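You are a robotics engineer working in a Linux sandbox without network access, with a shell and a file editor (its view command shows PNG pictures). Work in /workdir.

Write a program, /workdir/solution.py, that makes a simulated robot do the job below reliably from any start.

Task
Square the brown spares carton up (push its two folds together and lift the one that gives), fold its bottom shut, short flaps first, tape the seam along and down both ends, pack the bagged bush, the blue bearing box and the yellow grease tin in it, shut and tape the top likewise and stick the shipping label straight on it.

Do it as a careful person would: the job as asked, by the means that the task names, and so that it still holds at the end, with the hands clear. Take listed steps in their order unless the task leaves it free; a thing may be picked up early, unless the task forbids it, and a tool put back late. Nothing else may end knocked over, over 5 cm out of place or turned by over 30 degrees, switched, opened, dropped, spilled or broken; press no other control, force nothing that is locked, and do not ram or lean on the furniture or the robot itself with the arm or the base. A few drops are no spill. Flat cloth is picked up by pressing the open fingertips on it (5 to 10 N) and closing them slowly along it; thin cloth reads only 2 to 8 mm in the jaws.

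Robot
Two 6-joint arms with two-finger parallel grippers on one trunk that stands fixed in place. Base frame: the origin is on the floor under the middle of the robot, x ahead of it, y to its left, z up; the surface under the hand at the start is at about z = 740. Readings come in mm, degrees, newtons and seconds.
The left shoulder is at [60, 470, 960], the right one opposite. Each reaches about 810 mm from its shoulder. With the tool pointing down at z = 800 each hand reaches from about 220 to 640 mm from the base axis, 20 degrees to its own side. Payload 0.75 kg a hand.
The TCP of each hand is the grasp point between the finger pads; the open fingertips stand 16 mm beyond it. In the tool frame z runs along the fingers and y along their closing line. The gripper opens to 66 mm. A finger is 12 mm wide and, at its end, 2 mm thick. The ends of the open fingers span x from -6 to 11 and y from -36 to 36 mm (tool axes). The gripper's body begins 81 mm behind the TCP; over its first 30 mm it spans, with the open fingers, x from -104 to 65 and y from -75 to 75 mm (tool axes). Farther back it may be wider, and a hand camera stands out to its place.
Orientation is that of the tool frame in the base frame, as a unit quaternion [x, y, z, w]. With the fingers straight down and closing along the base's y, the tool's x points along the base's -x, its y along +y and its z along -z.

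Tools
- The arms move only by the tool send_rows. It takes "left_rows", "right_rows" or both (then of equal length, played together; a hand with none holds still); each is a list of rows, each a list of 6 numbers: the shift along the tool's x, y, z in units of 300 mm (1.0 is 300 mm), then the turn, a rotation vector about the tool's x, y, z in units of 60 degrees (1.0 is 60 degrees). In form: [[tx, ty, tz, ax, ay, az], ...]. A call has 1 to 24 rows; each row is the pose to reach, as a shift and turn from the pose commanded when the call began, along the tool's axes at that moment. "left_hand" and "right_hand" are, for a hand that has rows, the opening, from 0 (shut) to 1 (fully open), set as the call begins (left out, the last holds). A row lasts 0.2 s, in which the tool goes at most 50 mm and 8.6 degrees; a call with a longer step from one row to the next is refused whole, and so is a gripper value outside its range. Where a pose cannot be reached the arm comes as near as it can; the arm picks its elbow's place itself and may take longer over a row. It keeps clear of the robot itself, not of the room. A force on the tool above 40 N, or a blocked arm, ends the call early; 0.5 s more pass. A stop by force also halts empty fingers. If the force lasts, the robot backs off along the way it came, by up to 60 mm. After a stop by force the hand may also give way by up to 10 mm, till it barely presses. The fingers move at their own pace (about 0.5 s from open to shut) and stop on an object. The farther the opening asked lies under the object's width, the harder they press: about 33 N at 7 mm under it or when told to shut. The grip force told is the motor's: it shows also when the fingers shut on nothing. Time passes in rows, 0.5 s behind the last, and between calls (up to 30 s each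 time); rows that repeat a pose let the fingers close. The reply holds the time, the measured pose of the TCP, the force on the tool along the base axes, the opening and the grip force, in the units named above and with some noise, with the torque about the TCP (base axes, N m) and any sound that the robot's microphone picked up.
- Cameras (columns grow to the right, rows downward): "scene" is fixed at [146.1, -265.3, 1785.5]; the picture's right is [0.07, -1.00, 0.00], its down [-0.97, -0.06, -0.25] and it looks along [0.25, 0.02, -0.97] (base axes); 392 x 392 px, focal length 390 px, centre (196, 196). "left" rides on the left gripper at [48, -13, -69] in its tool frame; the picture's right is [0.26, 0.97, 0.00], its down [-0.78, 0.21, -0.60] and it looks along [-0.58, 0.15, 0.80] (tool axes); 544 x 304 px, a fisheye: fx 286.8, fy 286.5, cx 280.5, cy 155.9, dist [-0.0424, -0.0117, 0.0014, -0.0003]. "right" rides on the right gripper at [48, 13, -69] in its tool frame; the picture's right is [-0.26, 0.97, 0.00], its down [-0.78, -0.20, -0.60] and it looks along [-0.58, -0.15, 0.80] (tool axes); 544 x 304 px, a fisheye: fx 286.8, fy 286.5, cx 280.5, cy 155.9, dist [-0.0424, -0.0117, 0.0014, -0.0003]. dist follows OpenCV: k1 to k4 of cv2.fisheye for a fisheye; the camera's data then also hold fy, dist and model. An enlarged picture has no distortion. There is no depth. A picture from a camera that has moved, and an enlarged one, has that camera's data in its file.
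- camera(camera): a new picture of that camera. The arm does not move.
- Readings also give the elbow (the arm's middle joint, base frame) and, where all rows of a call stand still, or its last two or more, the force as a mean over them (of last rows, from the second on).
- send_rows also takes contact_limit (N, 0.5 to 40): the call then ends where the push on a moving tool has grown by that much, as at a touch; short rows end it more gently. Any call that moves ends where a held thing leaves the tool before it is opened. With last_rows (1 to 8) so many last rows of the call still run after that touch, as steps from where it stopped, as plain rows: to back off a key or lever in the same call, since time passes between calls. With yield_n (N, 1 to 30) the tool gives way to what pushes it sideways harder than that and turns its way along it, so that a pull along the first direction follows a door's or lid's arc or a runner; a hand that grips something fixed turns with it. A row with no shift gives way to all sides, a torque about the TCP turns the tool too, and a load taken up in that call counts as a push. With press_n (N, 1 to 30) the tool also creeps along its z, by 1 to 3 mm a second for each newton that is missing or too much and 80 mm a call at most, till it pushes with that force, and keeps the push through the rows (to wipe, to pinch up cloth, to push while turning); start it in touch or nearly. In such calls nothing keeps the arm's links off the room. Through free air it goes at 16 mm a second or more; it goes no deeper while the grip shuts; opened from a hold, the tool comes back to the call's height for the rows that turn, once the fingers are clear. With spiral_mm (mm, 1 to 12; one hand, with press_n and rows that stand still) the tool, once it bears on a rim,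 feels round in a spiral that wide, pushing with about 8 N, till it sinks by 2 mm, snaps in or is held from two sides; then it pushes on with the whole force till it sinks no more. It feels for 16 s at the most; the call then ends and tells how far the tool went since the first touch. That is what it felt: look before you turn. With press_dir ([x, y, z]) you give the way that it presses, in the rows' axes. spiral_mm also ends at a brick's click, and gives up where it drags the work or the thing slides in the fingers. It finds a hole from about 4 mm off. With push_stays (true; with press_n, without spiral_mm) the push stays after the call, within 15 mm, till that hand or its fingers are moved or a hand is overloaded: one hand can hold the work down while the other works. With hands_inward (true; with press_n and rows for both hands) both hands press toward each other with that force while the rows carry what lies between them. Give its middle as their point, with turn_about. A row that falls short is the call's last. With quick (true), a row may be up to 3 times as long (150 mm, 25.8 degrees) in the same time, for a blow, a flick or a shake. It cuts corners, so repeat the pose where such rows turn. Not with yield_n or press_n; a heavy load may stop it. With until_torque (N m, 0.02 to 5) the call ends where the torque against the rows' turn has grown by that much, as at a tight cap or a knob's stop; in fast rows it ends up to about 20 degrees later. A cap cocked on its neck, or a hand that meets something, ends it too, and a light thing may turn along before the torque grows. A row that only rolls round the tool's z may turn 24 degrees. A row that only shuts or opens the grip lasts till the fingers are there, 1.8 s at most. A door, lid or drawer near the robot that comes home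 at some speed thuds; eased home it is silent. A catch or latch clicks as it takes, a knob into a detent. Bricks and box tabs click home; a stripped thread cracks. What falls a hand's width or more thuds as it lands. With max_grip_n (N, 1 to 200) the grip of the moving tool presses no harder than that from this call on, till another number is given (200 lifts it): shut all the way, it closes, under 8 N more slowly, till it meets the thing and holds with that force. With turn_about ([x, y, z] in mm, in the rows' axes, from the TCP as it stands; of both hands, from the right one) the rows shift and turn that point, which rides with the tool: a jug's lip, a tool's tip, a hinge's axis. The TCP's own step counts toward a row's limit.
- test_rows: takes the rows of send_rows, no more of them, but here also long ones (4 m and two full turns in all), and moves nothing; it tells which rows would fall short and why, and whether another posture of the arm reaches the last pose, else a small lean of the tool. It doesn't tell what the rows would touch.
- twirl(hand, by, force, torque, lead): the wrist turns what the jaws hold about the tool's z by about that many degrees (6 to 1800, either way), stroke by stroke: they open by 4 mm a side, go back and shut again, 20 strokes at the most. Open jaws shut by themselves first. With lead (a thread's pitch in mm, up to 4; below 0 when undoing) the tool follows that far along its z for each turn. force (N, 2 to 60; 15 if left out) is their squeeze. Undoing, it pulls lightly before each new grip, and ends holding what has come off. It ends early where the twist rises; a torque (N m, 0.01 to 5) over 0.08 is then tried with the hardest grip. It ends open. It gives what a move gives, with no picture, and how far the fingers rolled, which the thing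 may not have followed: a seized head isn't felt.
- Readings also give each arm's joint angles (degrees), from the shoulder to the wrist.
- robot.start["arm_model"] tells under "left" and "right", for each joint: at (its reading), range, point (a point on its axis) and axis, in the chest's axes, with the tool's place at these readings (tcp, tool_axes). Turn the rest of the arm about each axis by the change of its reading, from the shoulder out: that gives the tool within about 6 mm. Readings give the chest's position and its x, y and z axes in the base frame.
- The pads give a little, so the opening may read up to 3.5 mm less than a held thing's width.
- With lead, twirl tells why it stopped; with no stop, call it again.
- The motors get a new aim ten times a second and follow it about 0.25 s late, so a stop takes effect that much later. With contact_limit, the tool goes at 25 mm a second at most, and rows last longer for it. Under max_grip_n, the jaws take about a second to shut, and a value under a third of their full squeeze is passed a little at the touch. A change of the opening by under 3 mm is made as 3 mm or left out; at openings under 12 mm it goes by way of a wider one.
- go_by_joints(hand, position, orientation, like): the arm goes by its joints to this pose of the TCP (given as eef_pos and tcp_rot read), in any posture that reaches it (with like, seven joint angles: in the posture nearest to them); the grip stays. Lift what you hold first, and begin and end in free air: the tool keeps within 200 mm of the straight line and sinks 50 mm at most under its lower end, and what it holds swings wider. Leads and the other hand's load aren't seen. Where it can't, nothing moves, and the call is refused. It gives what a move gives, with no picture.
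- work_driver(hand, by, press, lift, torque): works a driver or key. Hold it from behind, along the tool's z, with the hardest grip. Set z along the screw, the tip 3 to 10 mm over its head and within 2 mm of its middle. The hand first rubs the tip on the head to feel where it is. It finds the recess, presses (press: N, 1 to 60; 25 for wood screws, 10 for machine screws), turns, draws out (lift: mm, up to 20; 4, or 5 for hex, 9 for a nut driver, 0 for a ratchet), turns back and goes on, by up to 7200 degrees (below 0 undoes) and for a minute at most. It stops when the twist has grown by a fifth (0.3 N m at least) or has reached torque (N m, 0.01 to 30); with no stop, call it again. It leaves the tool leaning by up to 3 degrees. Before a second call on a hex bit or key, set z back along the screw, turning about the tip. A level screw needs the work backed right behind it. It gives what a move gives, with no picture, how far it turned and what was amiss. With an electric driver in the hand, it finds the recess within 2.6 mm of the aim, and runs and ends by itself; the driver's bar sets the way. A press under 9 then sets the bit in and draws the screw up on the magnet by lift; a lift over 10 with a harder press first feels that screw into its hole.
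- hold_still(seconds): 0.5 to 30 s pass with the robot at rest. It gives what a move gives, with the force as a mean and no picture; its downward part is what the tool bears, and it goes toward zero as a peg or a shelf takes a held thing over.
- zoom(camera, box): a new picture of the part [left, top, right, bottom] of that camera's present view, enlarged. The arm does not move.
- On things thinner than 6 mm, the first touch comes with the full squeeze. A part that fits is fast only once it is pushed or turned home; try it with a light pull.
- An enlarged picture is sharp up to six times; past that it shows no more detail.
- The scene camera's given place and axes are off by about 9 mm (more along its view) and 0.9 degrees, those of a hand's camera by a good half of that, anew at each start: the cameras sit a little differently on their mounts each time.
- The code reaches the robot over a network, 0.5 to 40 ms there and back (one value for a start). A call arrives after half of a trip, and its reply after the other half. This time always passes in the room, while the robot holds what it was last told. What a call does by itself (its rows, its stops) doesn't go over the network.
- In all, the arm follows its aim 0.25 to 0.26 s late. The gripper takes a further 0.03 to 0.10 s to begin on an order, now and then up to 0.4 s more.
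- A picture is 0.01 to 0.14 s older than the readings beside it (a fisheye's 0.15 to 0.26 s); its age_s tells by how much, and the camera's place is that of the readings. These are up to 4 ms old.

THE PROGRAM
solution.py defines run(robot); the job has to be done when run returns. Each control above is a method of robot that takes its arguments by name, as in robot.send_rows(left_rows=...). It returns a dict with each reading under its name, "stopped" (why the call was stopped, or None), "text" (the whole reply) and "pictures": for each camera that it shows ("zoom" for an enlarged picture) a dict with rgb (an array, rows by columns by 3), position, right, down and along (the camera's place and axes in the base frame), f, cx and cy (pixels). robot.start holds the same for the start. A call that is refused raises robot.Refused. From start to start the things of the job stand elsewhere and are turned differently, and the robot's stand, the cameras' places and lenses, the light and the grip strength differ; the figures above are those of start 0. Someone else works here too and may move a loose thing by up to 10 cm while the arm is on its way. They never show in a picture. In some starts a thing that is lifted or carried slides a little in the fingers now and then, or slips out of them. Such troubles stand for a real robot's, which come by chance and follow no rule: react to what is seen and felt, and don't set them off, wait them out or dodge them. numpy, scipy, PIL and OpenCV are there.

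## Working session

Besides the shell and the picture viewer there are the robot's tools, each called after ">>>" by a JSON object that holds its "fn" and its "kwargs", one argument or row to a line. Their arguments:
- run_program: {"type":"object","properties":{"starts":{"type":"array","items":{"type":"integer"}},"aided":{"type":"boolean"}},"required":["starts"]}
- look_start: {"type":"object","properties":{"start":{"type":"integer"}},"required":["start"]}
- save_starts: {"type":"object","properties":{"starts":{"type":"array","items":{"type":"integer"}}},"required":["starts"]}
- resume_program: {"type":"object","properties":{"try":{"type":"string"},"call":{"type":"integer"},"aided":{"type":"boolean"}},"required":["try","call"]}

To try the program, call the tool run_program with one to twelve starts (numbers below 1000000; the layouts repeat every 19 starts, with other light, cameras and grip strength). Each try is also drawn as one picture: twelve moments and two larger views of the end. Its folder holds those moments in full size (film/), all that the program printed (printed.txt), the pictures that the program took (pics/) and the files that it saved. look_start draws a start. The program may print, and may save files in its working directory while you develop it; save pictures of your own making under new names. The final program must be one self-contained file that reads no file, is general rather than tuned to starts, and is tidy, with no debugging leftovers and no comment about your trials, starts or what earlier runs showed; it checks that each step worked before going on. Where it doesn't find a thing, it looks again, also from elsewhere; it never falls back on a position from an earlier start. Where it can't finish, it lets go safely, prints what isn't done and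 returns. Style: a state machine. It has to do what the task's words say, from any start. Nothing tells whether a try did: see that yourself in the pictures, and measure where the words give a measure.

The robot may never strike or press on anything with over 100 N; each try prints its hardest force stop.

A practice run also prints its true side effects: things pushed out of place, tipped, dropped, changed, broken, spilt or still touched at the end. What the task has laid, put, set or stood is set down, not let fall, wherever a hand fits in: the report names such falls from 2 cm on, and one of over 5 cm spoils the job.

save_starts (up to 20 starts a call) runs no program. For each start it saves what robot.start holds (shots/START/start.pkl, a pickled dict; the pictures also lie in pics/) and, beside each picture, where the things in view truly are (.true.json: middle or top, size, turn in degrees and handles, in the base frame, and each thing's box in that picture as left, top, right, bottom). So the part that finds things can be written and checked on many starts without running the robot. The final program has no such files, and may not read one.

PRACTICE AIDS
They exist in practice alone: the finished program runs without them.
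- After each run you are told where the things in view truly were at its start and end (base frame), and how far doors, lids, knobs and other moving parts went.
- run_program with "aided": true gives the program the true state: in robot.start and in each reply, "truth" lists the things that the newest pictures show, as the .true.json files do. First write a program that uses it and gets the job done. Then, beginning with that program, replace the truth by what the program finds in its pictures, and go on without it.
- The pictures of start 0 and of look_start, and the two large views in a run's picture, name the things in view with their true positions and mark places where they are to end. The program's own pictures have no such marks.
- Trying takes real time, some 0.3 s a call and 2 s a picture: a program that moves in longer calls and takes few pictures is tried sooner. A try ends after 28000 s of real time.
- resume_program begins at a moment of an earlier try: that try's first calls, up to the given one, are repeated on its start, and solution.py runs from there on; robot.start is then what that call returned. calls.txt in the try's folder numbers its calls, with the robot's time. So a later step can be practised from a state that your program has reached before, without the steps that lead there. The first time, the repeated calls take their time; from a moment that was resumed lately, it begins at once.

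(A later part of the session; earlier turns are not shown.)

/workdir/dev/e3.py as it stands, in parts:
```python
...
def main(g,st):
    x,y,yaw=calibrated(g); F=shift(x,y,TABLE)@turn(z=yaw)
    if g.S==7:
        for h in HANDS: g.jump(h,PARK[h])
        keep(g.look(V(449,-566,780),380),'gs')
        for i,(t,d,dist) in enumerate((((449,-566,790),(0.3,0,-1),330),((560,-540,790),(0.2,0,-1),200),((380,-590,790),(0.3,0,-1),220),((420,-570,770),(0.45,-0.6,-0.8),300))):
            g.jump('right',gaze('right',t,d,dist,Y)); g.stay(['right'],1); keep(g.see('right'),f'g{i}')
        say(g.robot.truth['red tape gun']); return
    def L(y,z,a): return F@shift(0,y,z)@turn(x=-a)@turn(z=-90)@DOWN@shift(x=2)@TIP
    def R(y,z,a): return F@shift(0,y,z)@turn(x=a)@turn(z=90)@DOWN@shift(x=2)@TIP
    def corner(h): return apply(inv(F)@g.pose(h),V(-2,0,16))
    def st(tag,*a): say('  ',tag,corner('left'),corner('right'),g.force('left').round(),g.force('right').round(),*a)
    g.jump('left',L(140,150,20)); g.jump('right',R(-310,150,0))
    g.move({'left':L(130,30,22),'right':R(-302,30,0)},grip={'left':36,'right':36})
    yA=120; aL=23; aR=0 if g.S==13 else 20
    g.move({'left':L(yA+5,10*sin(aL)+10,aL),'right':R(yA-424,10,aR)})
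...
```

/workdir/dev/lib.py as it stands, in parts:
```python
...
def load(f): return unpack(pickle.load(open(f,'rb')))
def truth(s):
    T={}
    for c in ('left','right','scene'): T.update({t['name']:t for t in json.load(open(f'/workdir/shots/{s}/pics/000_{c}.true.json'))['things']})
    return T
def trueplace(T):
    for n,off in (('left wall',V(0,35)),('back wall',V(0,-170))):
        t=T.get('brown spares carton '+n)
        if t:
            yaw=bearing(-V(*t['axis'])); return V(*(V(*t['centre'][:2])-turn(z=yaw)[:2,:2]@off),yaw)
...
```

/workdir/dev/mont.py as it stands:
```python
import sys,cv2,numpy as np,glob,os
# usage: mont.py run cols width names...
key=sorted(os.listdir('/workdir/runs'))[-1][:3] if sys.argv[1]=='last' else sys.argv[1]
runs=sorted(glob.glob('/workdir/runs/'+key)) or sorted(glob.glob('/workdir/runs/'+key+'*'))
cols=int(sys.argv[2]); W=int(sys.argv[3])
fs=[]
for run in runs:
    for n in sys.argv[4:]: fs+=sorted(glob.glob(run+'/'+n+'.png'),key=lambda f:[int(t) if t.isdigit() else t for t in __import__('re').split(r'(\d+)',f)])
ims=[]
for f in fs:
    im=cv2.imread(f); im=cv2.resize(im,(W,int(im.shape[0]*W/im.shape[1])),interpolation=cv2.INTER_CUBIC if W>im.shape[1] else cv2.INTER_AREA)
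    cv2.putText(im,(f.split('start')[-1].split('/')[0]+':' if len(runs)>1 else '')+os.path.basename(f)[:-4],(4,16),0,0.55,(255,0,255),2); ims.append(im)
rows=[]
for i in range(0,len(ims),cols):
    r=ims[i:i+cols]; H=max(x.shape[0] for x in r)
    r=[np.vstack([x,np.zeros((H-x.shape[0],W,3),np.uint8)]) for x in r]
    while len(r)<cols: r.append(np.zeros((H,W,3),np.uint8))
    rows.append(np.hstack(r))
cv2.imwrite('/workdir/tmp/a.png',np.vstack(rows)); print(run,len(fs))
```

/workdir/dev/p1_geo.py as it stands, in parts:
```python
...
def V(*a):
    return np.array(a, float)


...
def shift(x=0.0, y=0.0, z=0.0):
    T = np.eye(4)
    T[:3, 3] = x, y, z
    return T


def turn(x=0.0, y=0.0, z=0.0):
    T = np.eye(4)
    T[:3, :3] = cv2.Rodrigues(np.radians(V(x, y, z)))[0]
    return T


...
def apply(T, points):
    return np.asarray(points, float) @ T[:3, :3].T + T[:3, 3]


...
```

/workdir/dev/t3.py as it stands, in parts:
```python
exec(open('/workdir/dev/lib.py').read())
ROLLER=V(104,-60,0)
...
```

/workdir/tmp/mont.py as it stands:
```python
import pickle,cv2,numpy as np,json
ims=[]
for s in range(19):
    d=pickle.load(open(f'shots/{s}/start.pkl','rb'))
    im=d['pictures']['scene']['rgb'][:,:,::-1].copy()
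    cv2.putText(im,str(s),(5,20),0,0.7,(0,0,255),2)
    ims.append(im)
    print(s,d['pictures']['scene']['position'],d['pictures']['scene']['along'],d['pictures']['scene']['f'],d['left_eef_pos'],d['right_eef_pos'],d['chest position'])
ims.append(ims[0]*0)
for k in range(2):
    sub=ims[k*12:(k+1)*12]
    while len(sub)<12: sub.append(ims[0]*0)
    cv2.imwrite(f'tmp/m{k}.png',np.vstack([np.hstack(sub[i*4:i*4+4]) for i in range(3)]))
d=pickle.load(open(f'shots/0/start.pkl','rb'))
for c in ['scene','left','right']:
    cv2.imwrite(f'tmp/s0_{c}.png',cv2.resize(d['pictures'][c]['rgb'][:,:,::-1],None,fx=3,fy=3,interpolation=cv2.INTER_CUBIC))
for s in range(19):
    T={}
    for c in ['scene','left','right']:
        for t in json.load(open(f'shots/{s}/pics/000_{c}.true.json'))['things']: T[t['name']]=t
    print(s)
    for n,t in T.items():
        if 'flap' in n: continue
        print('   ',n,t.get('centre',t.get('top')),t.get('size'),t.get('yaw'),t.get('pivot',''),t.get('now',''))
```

View /workdir/start0/pics/000_scene.png

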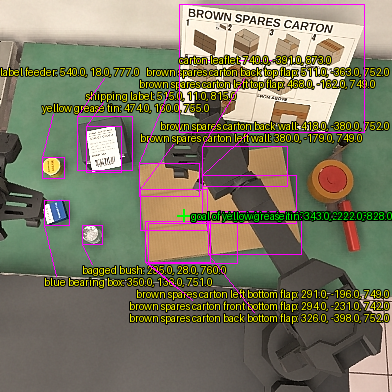

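```bash
cd /workdir && ls tmp runs | head -100; ls runs/012*; cat shots/0/pics/000_scene.true.json | python3 -c "
import json,sys
d=json.load(sys.stdin)
for k,v in d.items():
    if k=='things':
        for t in v: print(t)
    else: print(k,v)
"
```

```text
runs:
002_start0
003_start7
004_start7
005_start10
005_start13
005_start7
006_start13
007_start13
008_start13
008_start7
009_start10
009_start13
009_start15
009_start7
010_start15
011_start13
011_start15
011_start7
012_start13
012_start15
012_start7

tmp:
a.png
b.png
cal.pkl
m0.png
m1.png
mont.py
s0_left.png
s0_right.png
s0_scene.png
runs/012_start13:
a25.pkl
a25.png
a45.pkl
a45.png
a68.pkl
a68.png
b110.pkl
b110.png
b80.pkl
b80.png
b95.pkl
b95.png
calls.txt
ck_rel.pkl
ck_sq.pkl
film
film.png
log.txt
pics
printed.txt
rel.pkl
rel.png
solution.py

runs/012_start15:
a25.pkl
a25.png
a45.pkl
a45.png
a68.pkl
a68.png
b110.pkl
b110.png
b80.pkl
b80.png
b95.pkl
b95.png
calls.txt
ck_rel.pkl
ck_sq.pkl
film
film.png
log.txt
pics
printed.txt
rel.pkl
rel.png
solution.py

runs/012_start7:
calls.txt
film
film.png
g0.pkl
g0.png
g1.pkl
g1.png
g2.pkl
g2.png
g3.pkl
g3.png
gs.pkl
gs.png
log.txt
pics
printed.txt
solution.py
time_s 0.0
{'name': 'brown spares carton', 'centre': [386.0, -213.0, 742.0], 'size': [240.0, 101.0, 4.0], 'yaw': -79.0, 'tilt': 0, 'foot_top_z': [740.0, 743.0]}
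{'name': 'bagged bush', 'centre': [295.0, 28.0, 760.0], 'size': [42.0, 42.0, 40.0], 'yaw': -78.0, 'tilt': 0, 'foot_top_z': [740.0, 780.0], 'box': [82, 225, 102, 244]}
{'name': 'brown spares carton inside', 'top': [343.0, -222.0, 828.0], 'size': [228.0, 158.0], 'yaw': -79.0}
{'name': 'blue bearing box', 'centre': [350.0, 136.0, 751.0], 'size': [52.0, 52.0, 22.0], 'yaw': -157.0, 'tilt': 0, 'foot_top_z': [740.0, 762.0], 'box': [44, 200, 69, 225]}
{'name': 'yellow grease tin', 'centre': [474.0, 160.0, 755.0], 'size': [50.0, 50.0, 30.0], 'yaw': 13.0, 'tilt': 0, 'foot_top_z': [740.0, 770.0], 'box': [42, 157, 64, 178]}
{'name': 'shipping label', 'centre': [515.0, 11.0, 815.0], 'size': [76.0, 114.0, 0.0], 'yaw': -75.0, 'tilt': 0, 'foot_top_z': [814.0, 816.0], 'box': [86, 126, 121, 172]}
{'name': 'brown spares carton left wall', 'centre': [380.0, -179.0, 749.0], 'moves': 'turns', 'axis': [-0.98, -0.19, 0.0], 'pivot': [396.0, -262.0, 750.0], 'now': 2.0, 'shut_open': [90.0, 0.0], 'box': [140, 189, 207, 230]}
{'name': 'brown spares carton back wall', 'centre': [418.0, -380.0, 752.0], 'moves': 'turns', 'axis': [-0.98, -0.19, 0.0], 'pivot': [441.0, -498.0, 750.0], 'now': 178.0, 'shut_open': [90.0, 0.0], 'box': [202, 175, 296, 223]}
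{'name': 'brown spares carton left bottom flap', 'centre': [291.0, -196.0, 749.0], 'handles': [[262.0, -229.0, 750.0]], 'moves': 'turns', 'axis': [0.19, -0.98, 0.03], 'pivot': [334.0, -188.0, 749.0], 'now': 0.0, 'shut_open': [90.0, 0.0], 'box': [145, 221, 210, 262]}
{'name': 'brown spares carton front bottom flap', 'centre': [294.0, -231.0, 742.0], 'handles': [[253.0, -199.0, 742.0]], 'moves': 'turns', 'axis': [-0.19, 0.98, 0.0], 'pivot': [337.0, -223.0, 742.0], 'now': 0.0, 'shut_open': [90.0, 0.0], 'box': [148, 223, 237, 263]}
{'name': 'brown spares carton left top flap', 'centre': [468.0, -162.0, 749.0], 'handles': [[502.0, -156.0, 749.0]], 'moves': 'turns', 'axis': [-0.19, 0.98, -0.03], 'pivot': [426.0, -170.0, 749.0], 'now': 0.0, 'shut_open': [90.0, 0.0], 'box': [139, 163, 199, 196]}
{'name': 'brown spares carton front top flap', 'centre': [479.0, -196.0, 742.0], 'handles': [[513.0, -189.0, 742.0]], 'moves': 'turns', 'axis': [0.19, -0.98, 0.0], 'pivot': [436.0, -204.0, 742.0], 'now': 0.0, 'shut_open': [90.0, 0.0]}
{'name': 'brown spares carton back bottom flap', 'centre': [326.0, -398.0, 752.0], 'handles': [[299.0, -443.0, 752.0]], 'moves': 'turns', 'axis': [0.19, -0.98, 0.0], 'pivot': [369.0, -390.0, 752.0], 'now': 0.0, 'shut_open': [90.0, 0.0], 'box': [208, 211, 301, 254]}
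{'name': 'brown spares carton back top flap', 'centre': [511.0, -363.0, 752.0], 'handles': [[545.0, -356.0, 752.0]], 'moves': 'turns', 'axis': [-0.19, 0.98, 0.0], 'pivot': [468.0, -371.0, 752.0], 'now': 0.0, 'shut_open': [90.0, 0.0], 'box': [202, 146, 287, 186]}
{'name': 'label feeder', 'centre': [540.0, 18.0, 777.0], 'size': [120.0, 118.0, 75.0], 'yaw': -75.0, 'tilt': 0, 'foot_top_z': [740.0, 815.0], 'box': [77, 116, 132, 170]}
{'name': 'carton leaflet', 'centre': [740.0, -391.0, 873.0], 'size': [420.0, 193.0, 265.0], 'yaw': -95.0, 'tilt': 0, 'foot_top_z': [740.0, 1005.0], 'box': [179, 4, 364, 132]}
```

```bash
cd /workdir && cat runs/012_start13/log.txt; python3 dev/mont.py 012_start7 2 544 'g?'; cp tmp/a.png tmp/b.png; ls runs/002_start0 runs/002_start0/pics runs/003_start7 | head -60
```

```text
   contact [  0.4 126.1   3.9] [  -1.7 -288.1    0.9] [-1.  2.  8.] [-2. -6.  4.]
   lifted [ -0.2 125.6   3.3] [  -0.1 -281.8   64.8] [-0.  6.  5.] [-0. -4. -2.]
   12 [  1.  125.2   4.3] [   0.6 -281.6   64.8] [ 0. 11. 11.] [  1. -10.   0.]
   15 [  0.8 124.3   4.5] [   1.2 -281.    65.3] [ 0. 12.  8.] [  1. -10.  -0.]
   18 [ -3.7 121.4   3.7] [   0.6 -276.9   65.4] [ 0. 12. -1.] [  0. -11.   2.]
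   25 [ -3.3 122.3   3.9] [   0.4 -274.8   69. ] [-0.  3. 10.] [-1. -6. -1.] ((26.0, [369.0, -97.0, 784.0]), (154.0, [371.0, -295.0, 820.0]))
   45 [ -3.2 122.4   3.8] [  -0.1 -241.4  117.2] [0. 1. 6.] [ 0. -5. -0.] ((46.2, [369.0, -80.0, 808.0]), (133.8, [370.0, -261.0, 868.0]))
   68 [ -3.3 122.3   3.9] [   0.5 -182.2  156.5] [-0.  1.  8.] [-2. -4.  0.] ((70.9, [368.0, -50.0, 827.0]), (109.1, [370.0, -201.0, 907.0]))
   released [ -0.5 129.6  12.7] [  -1.2 -251.5  152.1] [ 1. -3. -1.] [ 3.  1. -0.] ((13.4, [366.0, -100.0, 765.0]), (166.6, [367.0, -303.0, 785.0]))
CHECKPOINT rel call 20 t 24.4
   80 [  1.2 166.3 232. ] [  -0.1 -143.8  140.3] [-0. -0. -1.] [-0. -0. -1.] ((13.4, [366.0, -100.0, 765.0]), (166.6, [367.0, -303.0, 785.0]))
   rel [  1.2 166.3 232.9] [  -2.2 -208.6  109.6] [-0. -1. -1.] [-0.  1.  2.] ((13.4, [366.0, -100.0, 765.0]), (166.6, [367.0, -303.0, 785.0]))
   95 [  1.5 166.  233.6] [   0.6 -107.2  144.6] [ 2. -1. -2.] [-2. -1.  0.] ((13.4, [366.0, -100.0, 765.0]), (166.6, [367.0, -303.0, 785.0]))
   rel [  1.5 166.  234.5] [  -3.1 -207.6  109.7] [-0. -2. -0.] [-0.  1.  2.] ((13.4, [366.0, -100.0, 765.0]), (166.6, [367.0, -303.0, 785.0]))
   110 [  1.5 166.  234.5] [  0.  -71.2 133.9] [ 1. -1. -0.] [-2. -1.  0.] ((13.4, [366.0, -100.0, 765.0]), (166.6, [367.0, -303.0, 785.0]))
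   rel [  1.5 166.  235.5] [  -3.  -209.   106.9] [ 2. -1. -0.] [-2. -1.  0.] ((13.4, [366.0, -100.0, 765.0]), (166.6, [367.0, -303.0, 785.0]))
CHECKPOINT sq call 32 t 39.0
/workdir/runs/012_start7 5
runs/002_start0:
calls.txt
feeder.png
feederl.png
film
film.png
gun.png
gunr.png
items.png
leaf.png
leaf1.png
leaf2.png
leafr.png
pics
printed.txt
solution.py

runs/002_start0/pics:
000_left.json
000_left.png
000_right.json
000_right.png
000_scene.json
000_scene.png
001_zoom.json
001_zoom.png
002_zoom.json
002_zoom.png
003_zoom.json
003_zoom.png
004_zoom.json
004_zoom.png
005_zoom.json
005_zoom.png
006_zoom.json
006_zoom.png
007_zoom.json
007_zoom.png
008_zoom.json
008_zoom.png
009_zoom.json
009_zoom.png

runs/003_start7:
calls.txt
film
film.png
pics
printed.txt
sc.png
solution.py
v1.png
v2.png
v3.png
v4.png
v5.png
v6.png
v7.png
z1.png
z2.png
```

View /workdir/tmp/b.png

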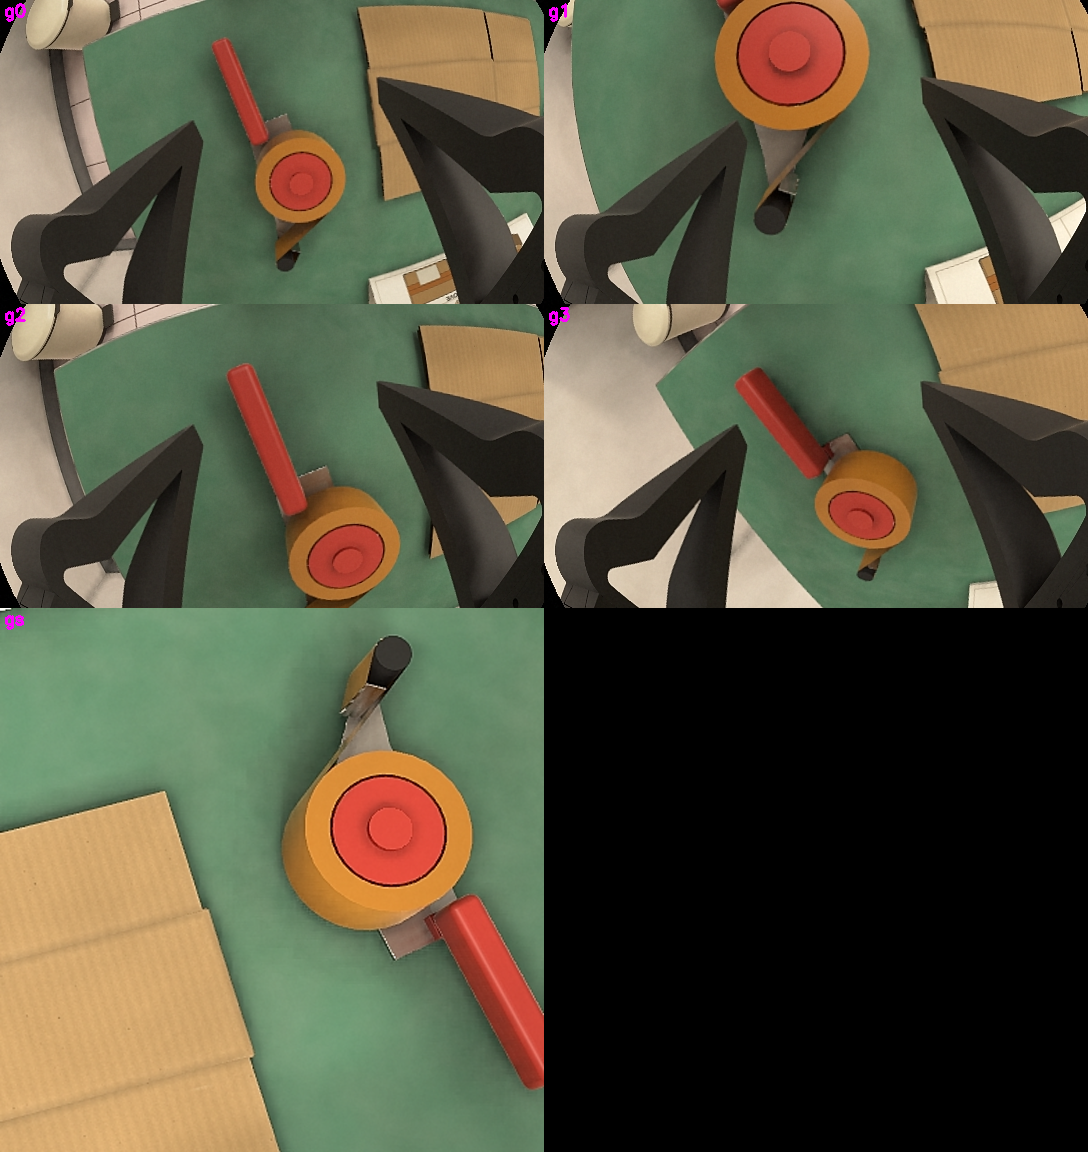

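```bash
cd /workdir && python3 dev/mont.py 002_start0 2 700 leaf1 leaf2 gun gunr
```

```text
/workdir/runs/002_start0 4
```

View /workdir/tmp/a.png

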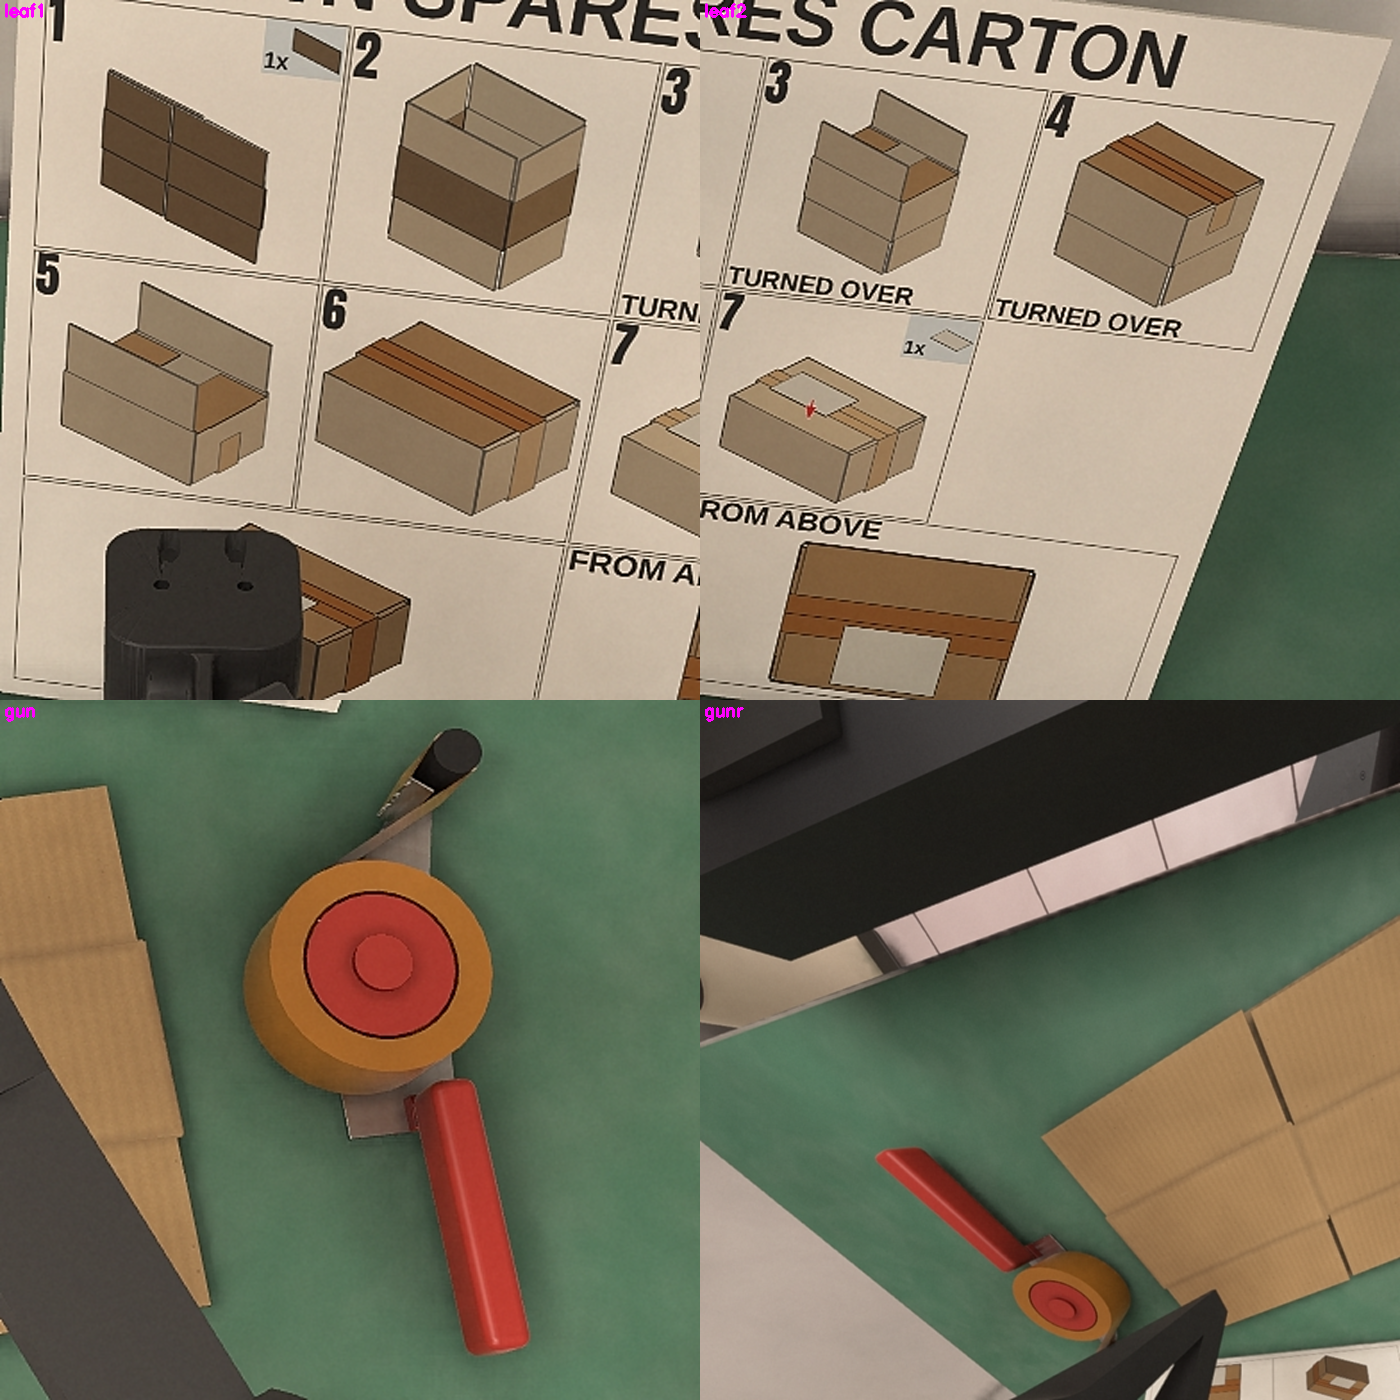

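```bash
cd /workdir && cat > dev/lay.py <<'E'
exec(open('/workdir/dev/lib.py').read())
ims=[]
for s in range(19):
    T=truth(s); im=np.full((330,520,3),255,np.uint8); k=0.4
    P=lambda p:(int((400-p[1])*k),int((900-p[0])*k))
    def poly(F,pts,c): cv2.polylines(im,[np.array([P(apply(F,V(*p,0))) for p in pts])],True,c,1)
    p=trueplace(T)
    if p is not None:
        F=shift(p[0],p[1])@turn(z=p[2]); poly(F,[(-136,120),(136,120),(136,-290),(-136,-290)],(0,100,180)); poly(F,[(-136,-120),(136,-120)],(0,100,180))
    out=[s,None if p is None else p.round()]
    for n,c in (('bagged bush',(100,100,100)),('blue bearing box',(255,0,0)),('yellow grease tin',(0,200,200)),('label feeder',(0,0,0)),('carton leaflet',(0,150,0)),('red tape gun',(0,0,255)),('shipping label',(255,0,255))):
        t=T.get(n)
        if not t: continue
        F=shift(*t['centre'][:2])@turn(z=t['yaw']); a,b=t['size'][0]/2,t['size'][1]/2
        poly(F,[(a,b),(-a,b),(-a,-b),(a,-b)],c)
        if n in('label feeder','red tape gun'): out.append((t['centre'][:2],t['yaw']))
    for y in (470,-470): cv2.circle(im,P((60,y)),int(590*k),(200,200,200))
    for x in range(200,900,100):
        for y in range(-800,400,100): cv2.circle(im,P((x,y)),1+(y==0),(150,150,150),-1)
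    cv2.putText(im,str(s),(4,20),0,0.7,(0,0,0),2); ims.append(im); print(*out)
ims.append(ims[0]*0)
cv2.imwrite('tmp/a.png',np.vstack([np.hstack(ims[i:i+4]) for i in range(0,20,4)]))
E
python3 dev/lay.py
```

```text
0 [ 387. -213.   11.] ([540.0, 18.0], -75.0)
1 [ 407. -162.  -20.] ([444.0, 45.0], -91.0)
2 [ 353. -200.   -9.] ([480.0, 8.0], -93.0)
3 [420. -95.  -0.] ([576.0, 130.0], -90.0)
4 [ 344. -135.   10.] ([505.0, 113.0], -104.0) ([452.0, -519.0], 20.0)
5 [ 420. -195.   -0.] ([576.0, 30.0], -90.0)
6 [ 370. -195.   -0.] ([526.0, 30.0], -90.0)
7 [ 420. -145.   -0.] ([576.0, 80.0], -90.0) ([449.0, -566.0], 10.0)
8 [ 355. -274.   13.] ([512.0, 1.0], -97.0) ([445.0, -677.0], 24.0)
9 [ 329. -169.    5.] ([525.0, 42.0], -77.0) ([348.0, -599.0], 13.0)
10 [ 470. -245.   -0.] ([626.0, -20.0], -90.0)
11 [ 453. -194.    1.] ([612.0, 18.0], -71.0) ([489.0, -577.0], -6.0)
12 [ 278. -240.    1.] ([403.0, 31.0], -74.0)
13 [ 370. -145.   -0.] ([526.0, 80.0], -90.0)
14 [ 402. -238.   -9.] ([565.0, 8.0], -103.0)
15 [320. -45.  -0.] ([476.0, 180.0], -90.0)
16 [ 391. -258.    3.] ([615.0, -60.0], -99.0) ([460.0, -621.0], 30.0)
17 [ 405. -205.    9.] ([435.0, -604.0], 3.0)
18 [ 380. -110.   10.] ([558.0, 122.0], -120.0)
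```

View /workdir/tmp/a.png

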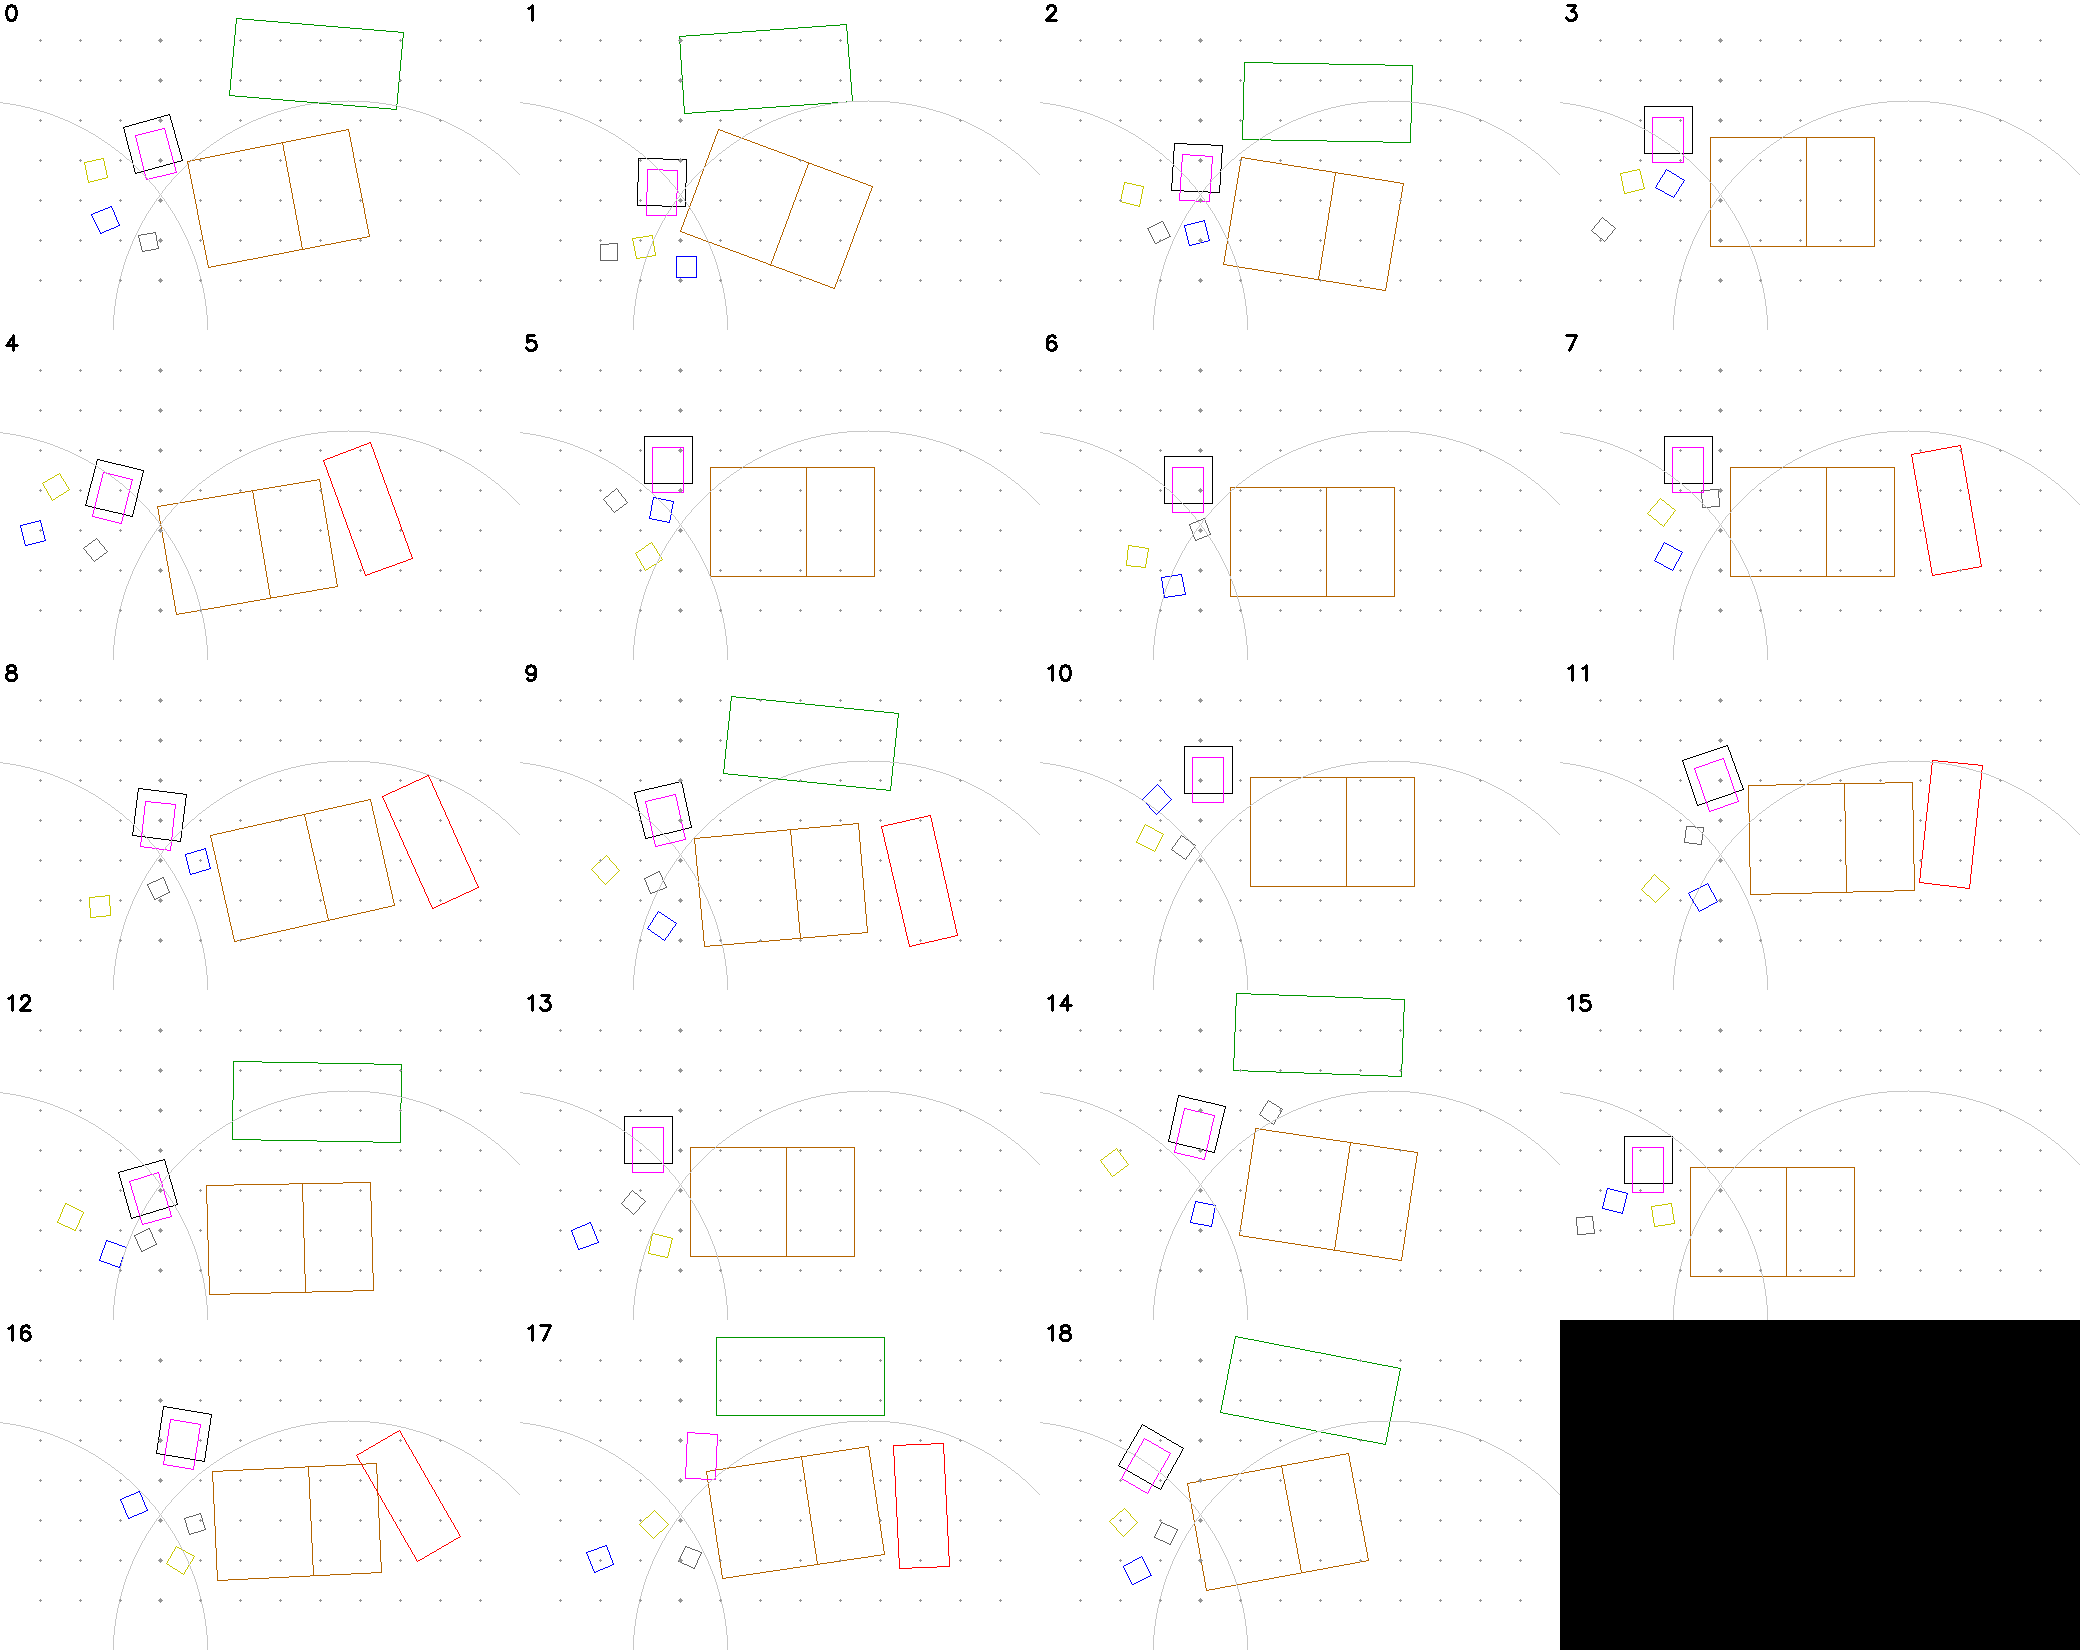

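```bash
cd /workdir && python3 - <<'E'
import cv2,numpy as np
ims=[cv2.imread(f'shots/{s}/pics/000_scene.png') for s in (12,10,8,15,14,1,16,11)]
ims=[cv2.resize(i,(440,440)) for i in ims]
cv2.imwrite('tmp/a.png',np.vstack([np.hstack(ims[:4]),np.hstack(ims[4:])]))
E
ls runs/012_start13/film
```

```text
00_0s.png
01_6s.png
02_6s.png
03_11s.png
04_17s.png
05_23s.png
06_23s.png
07_28s.png
08_33s.png
09_39s.png
10_39s.png
11_39s.png
```

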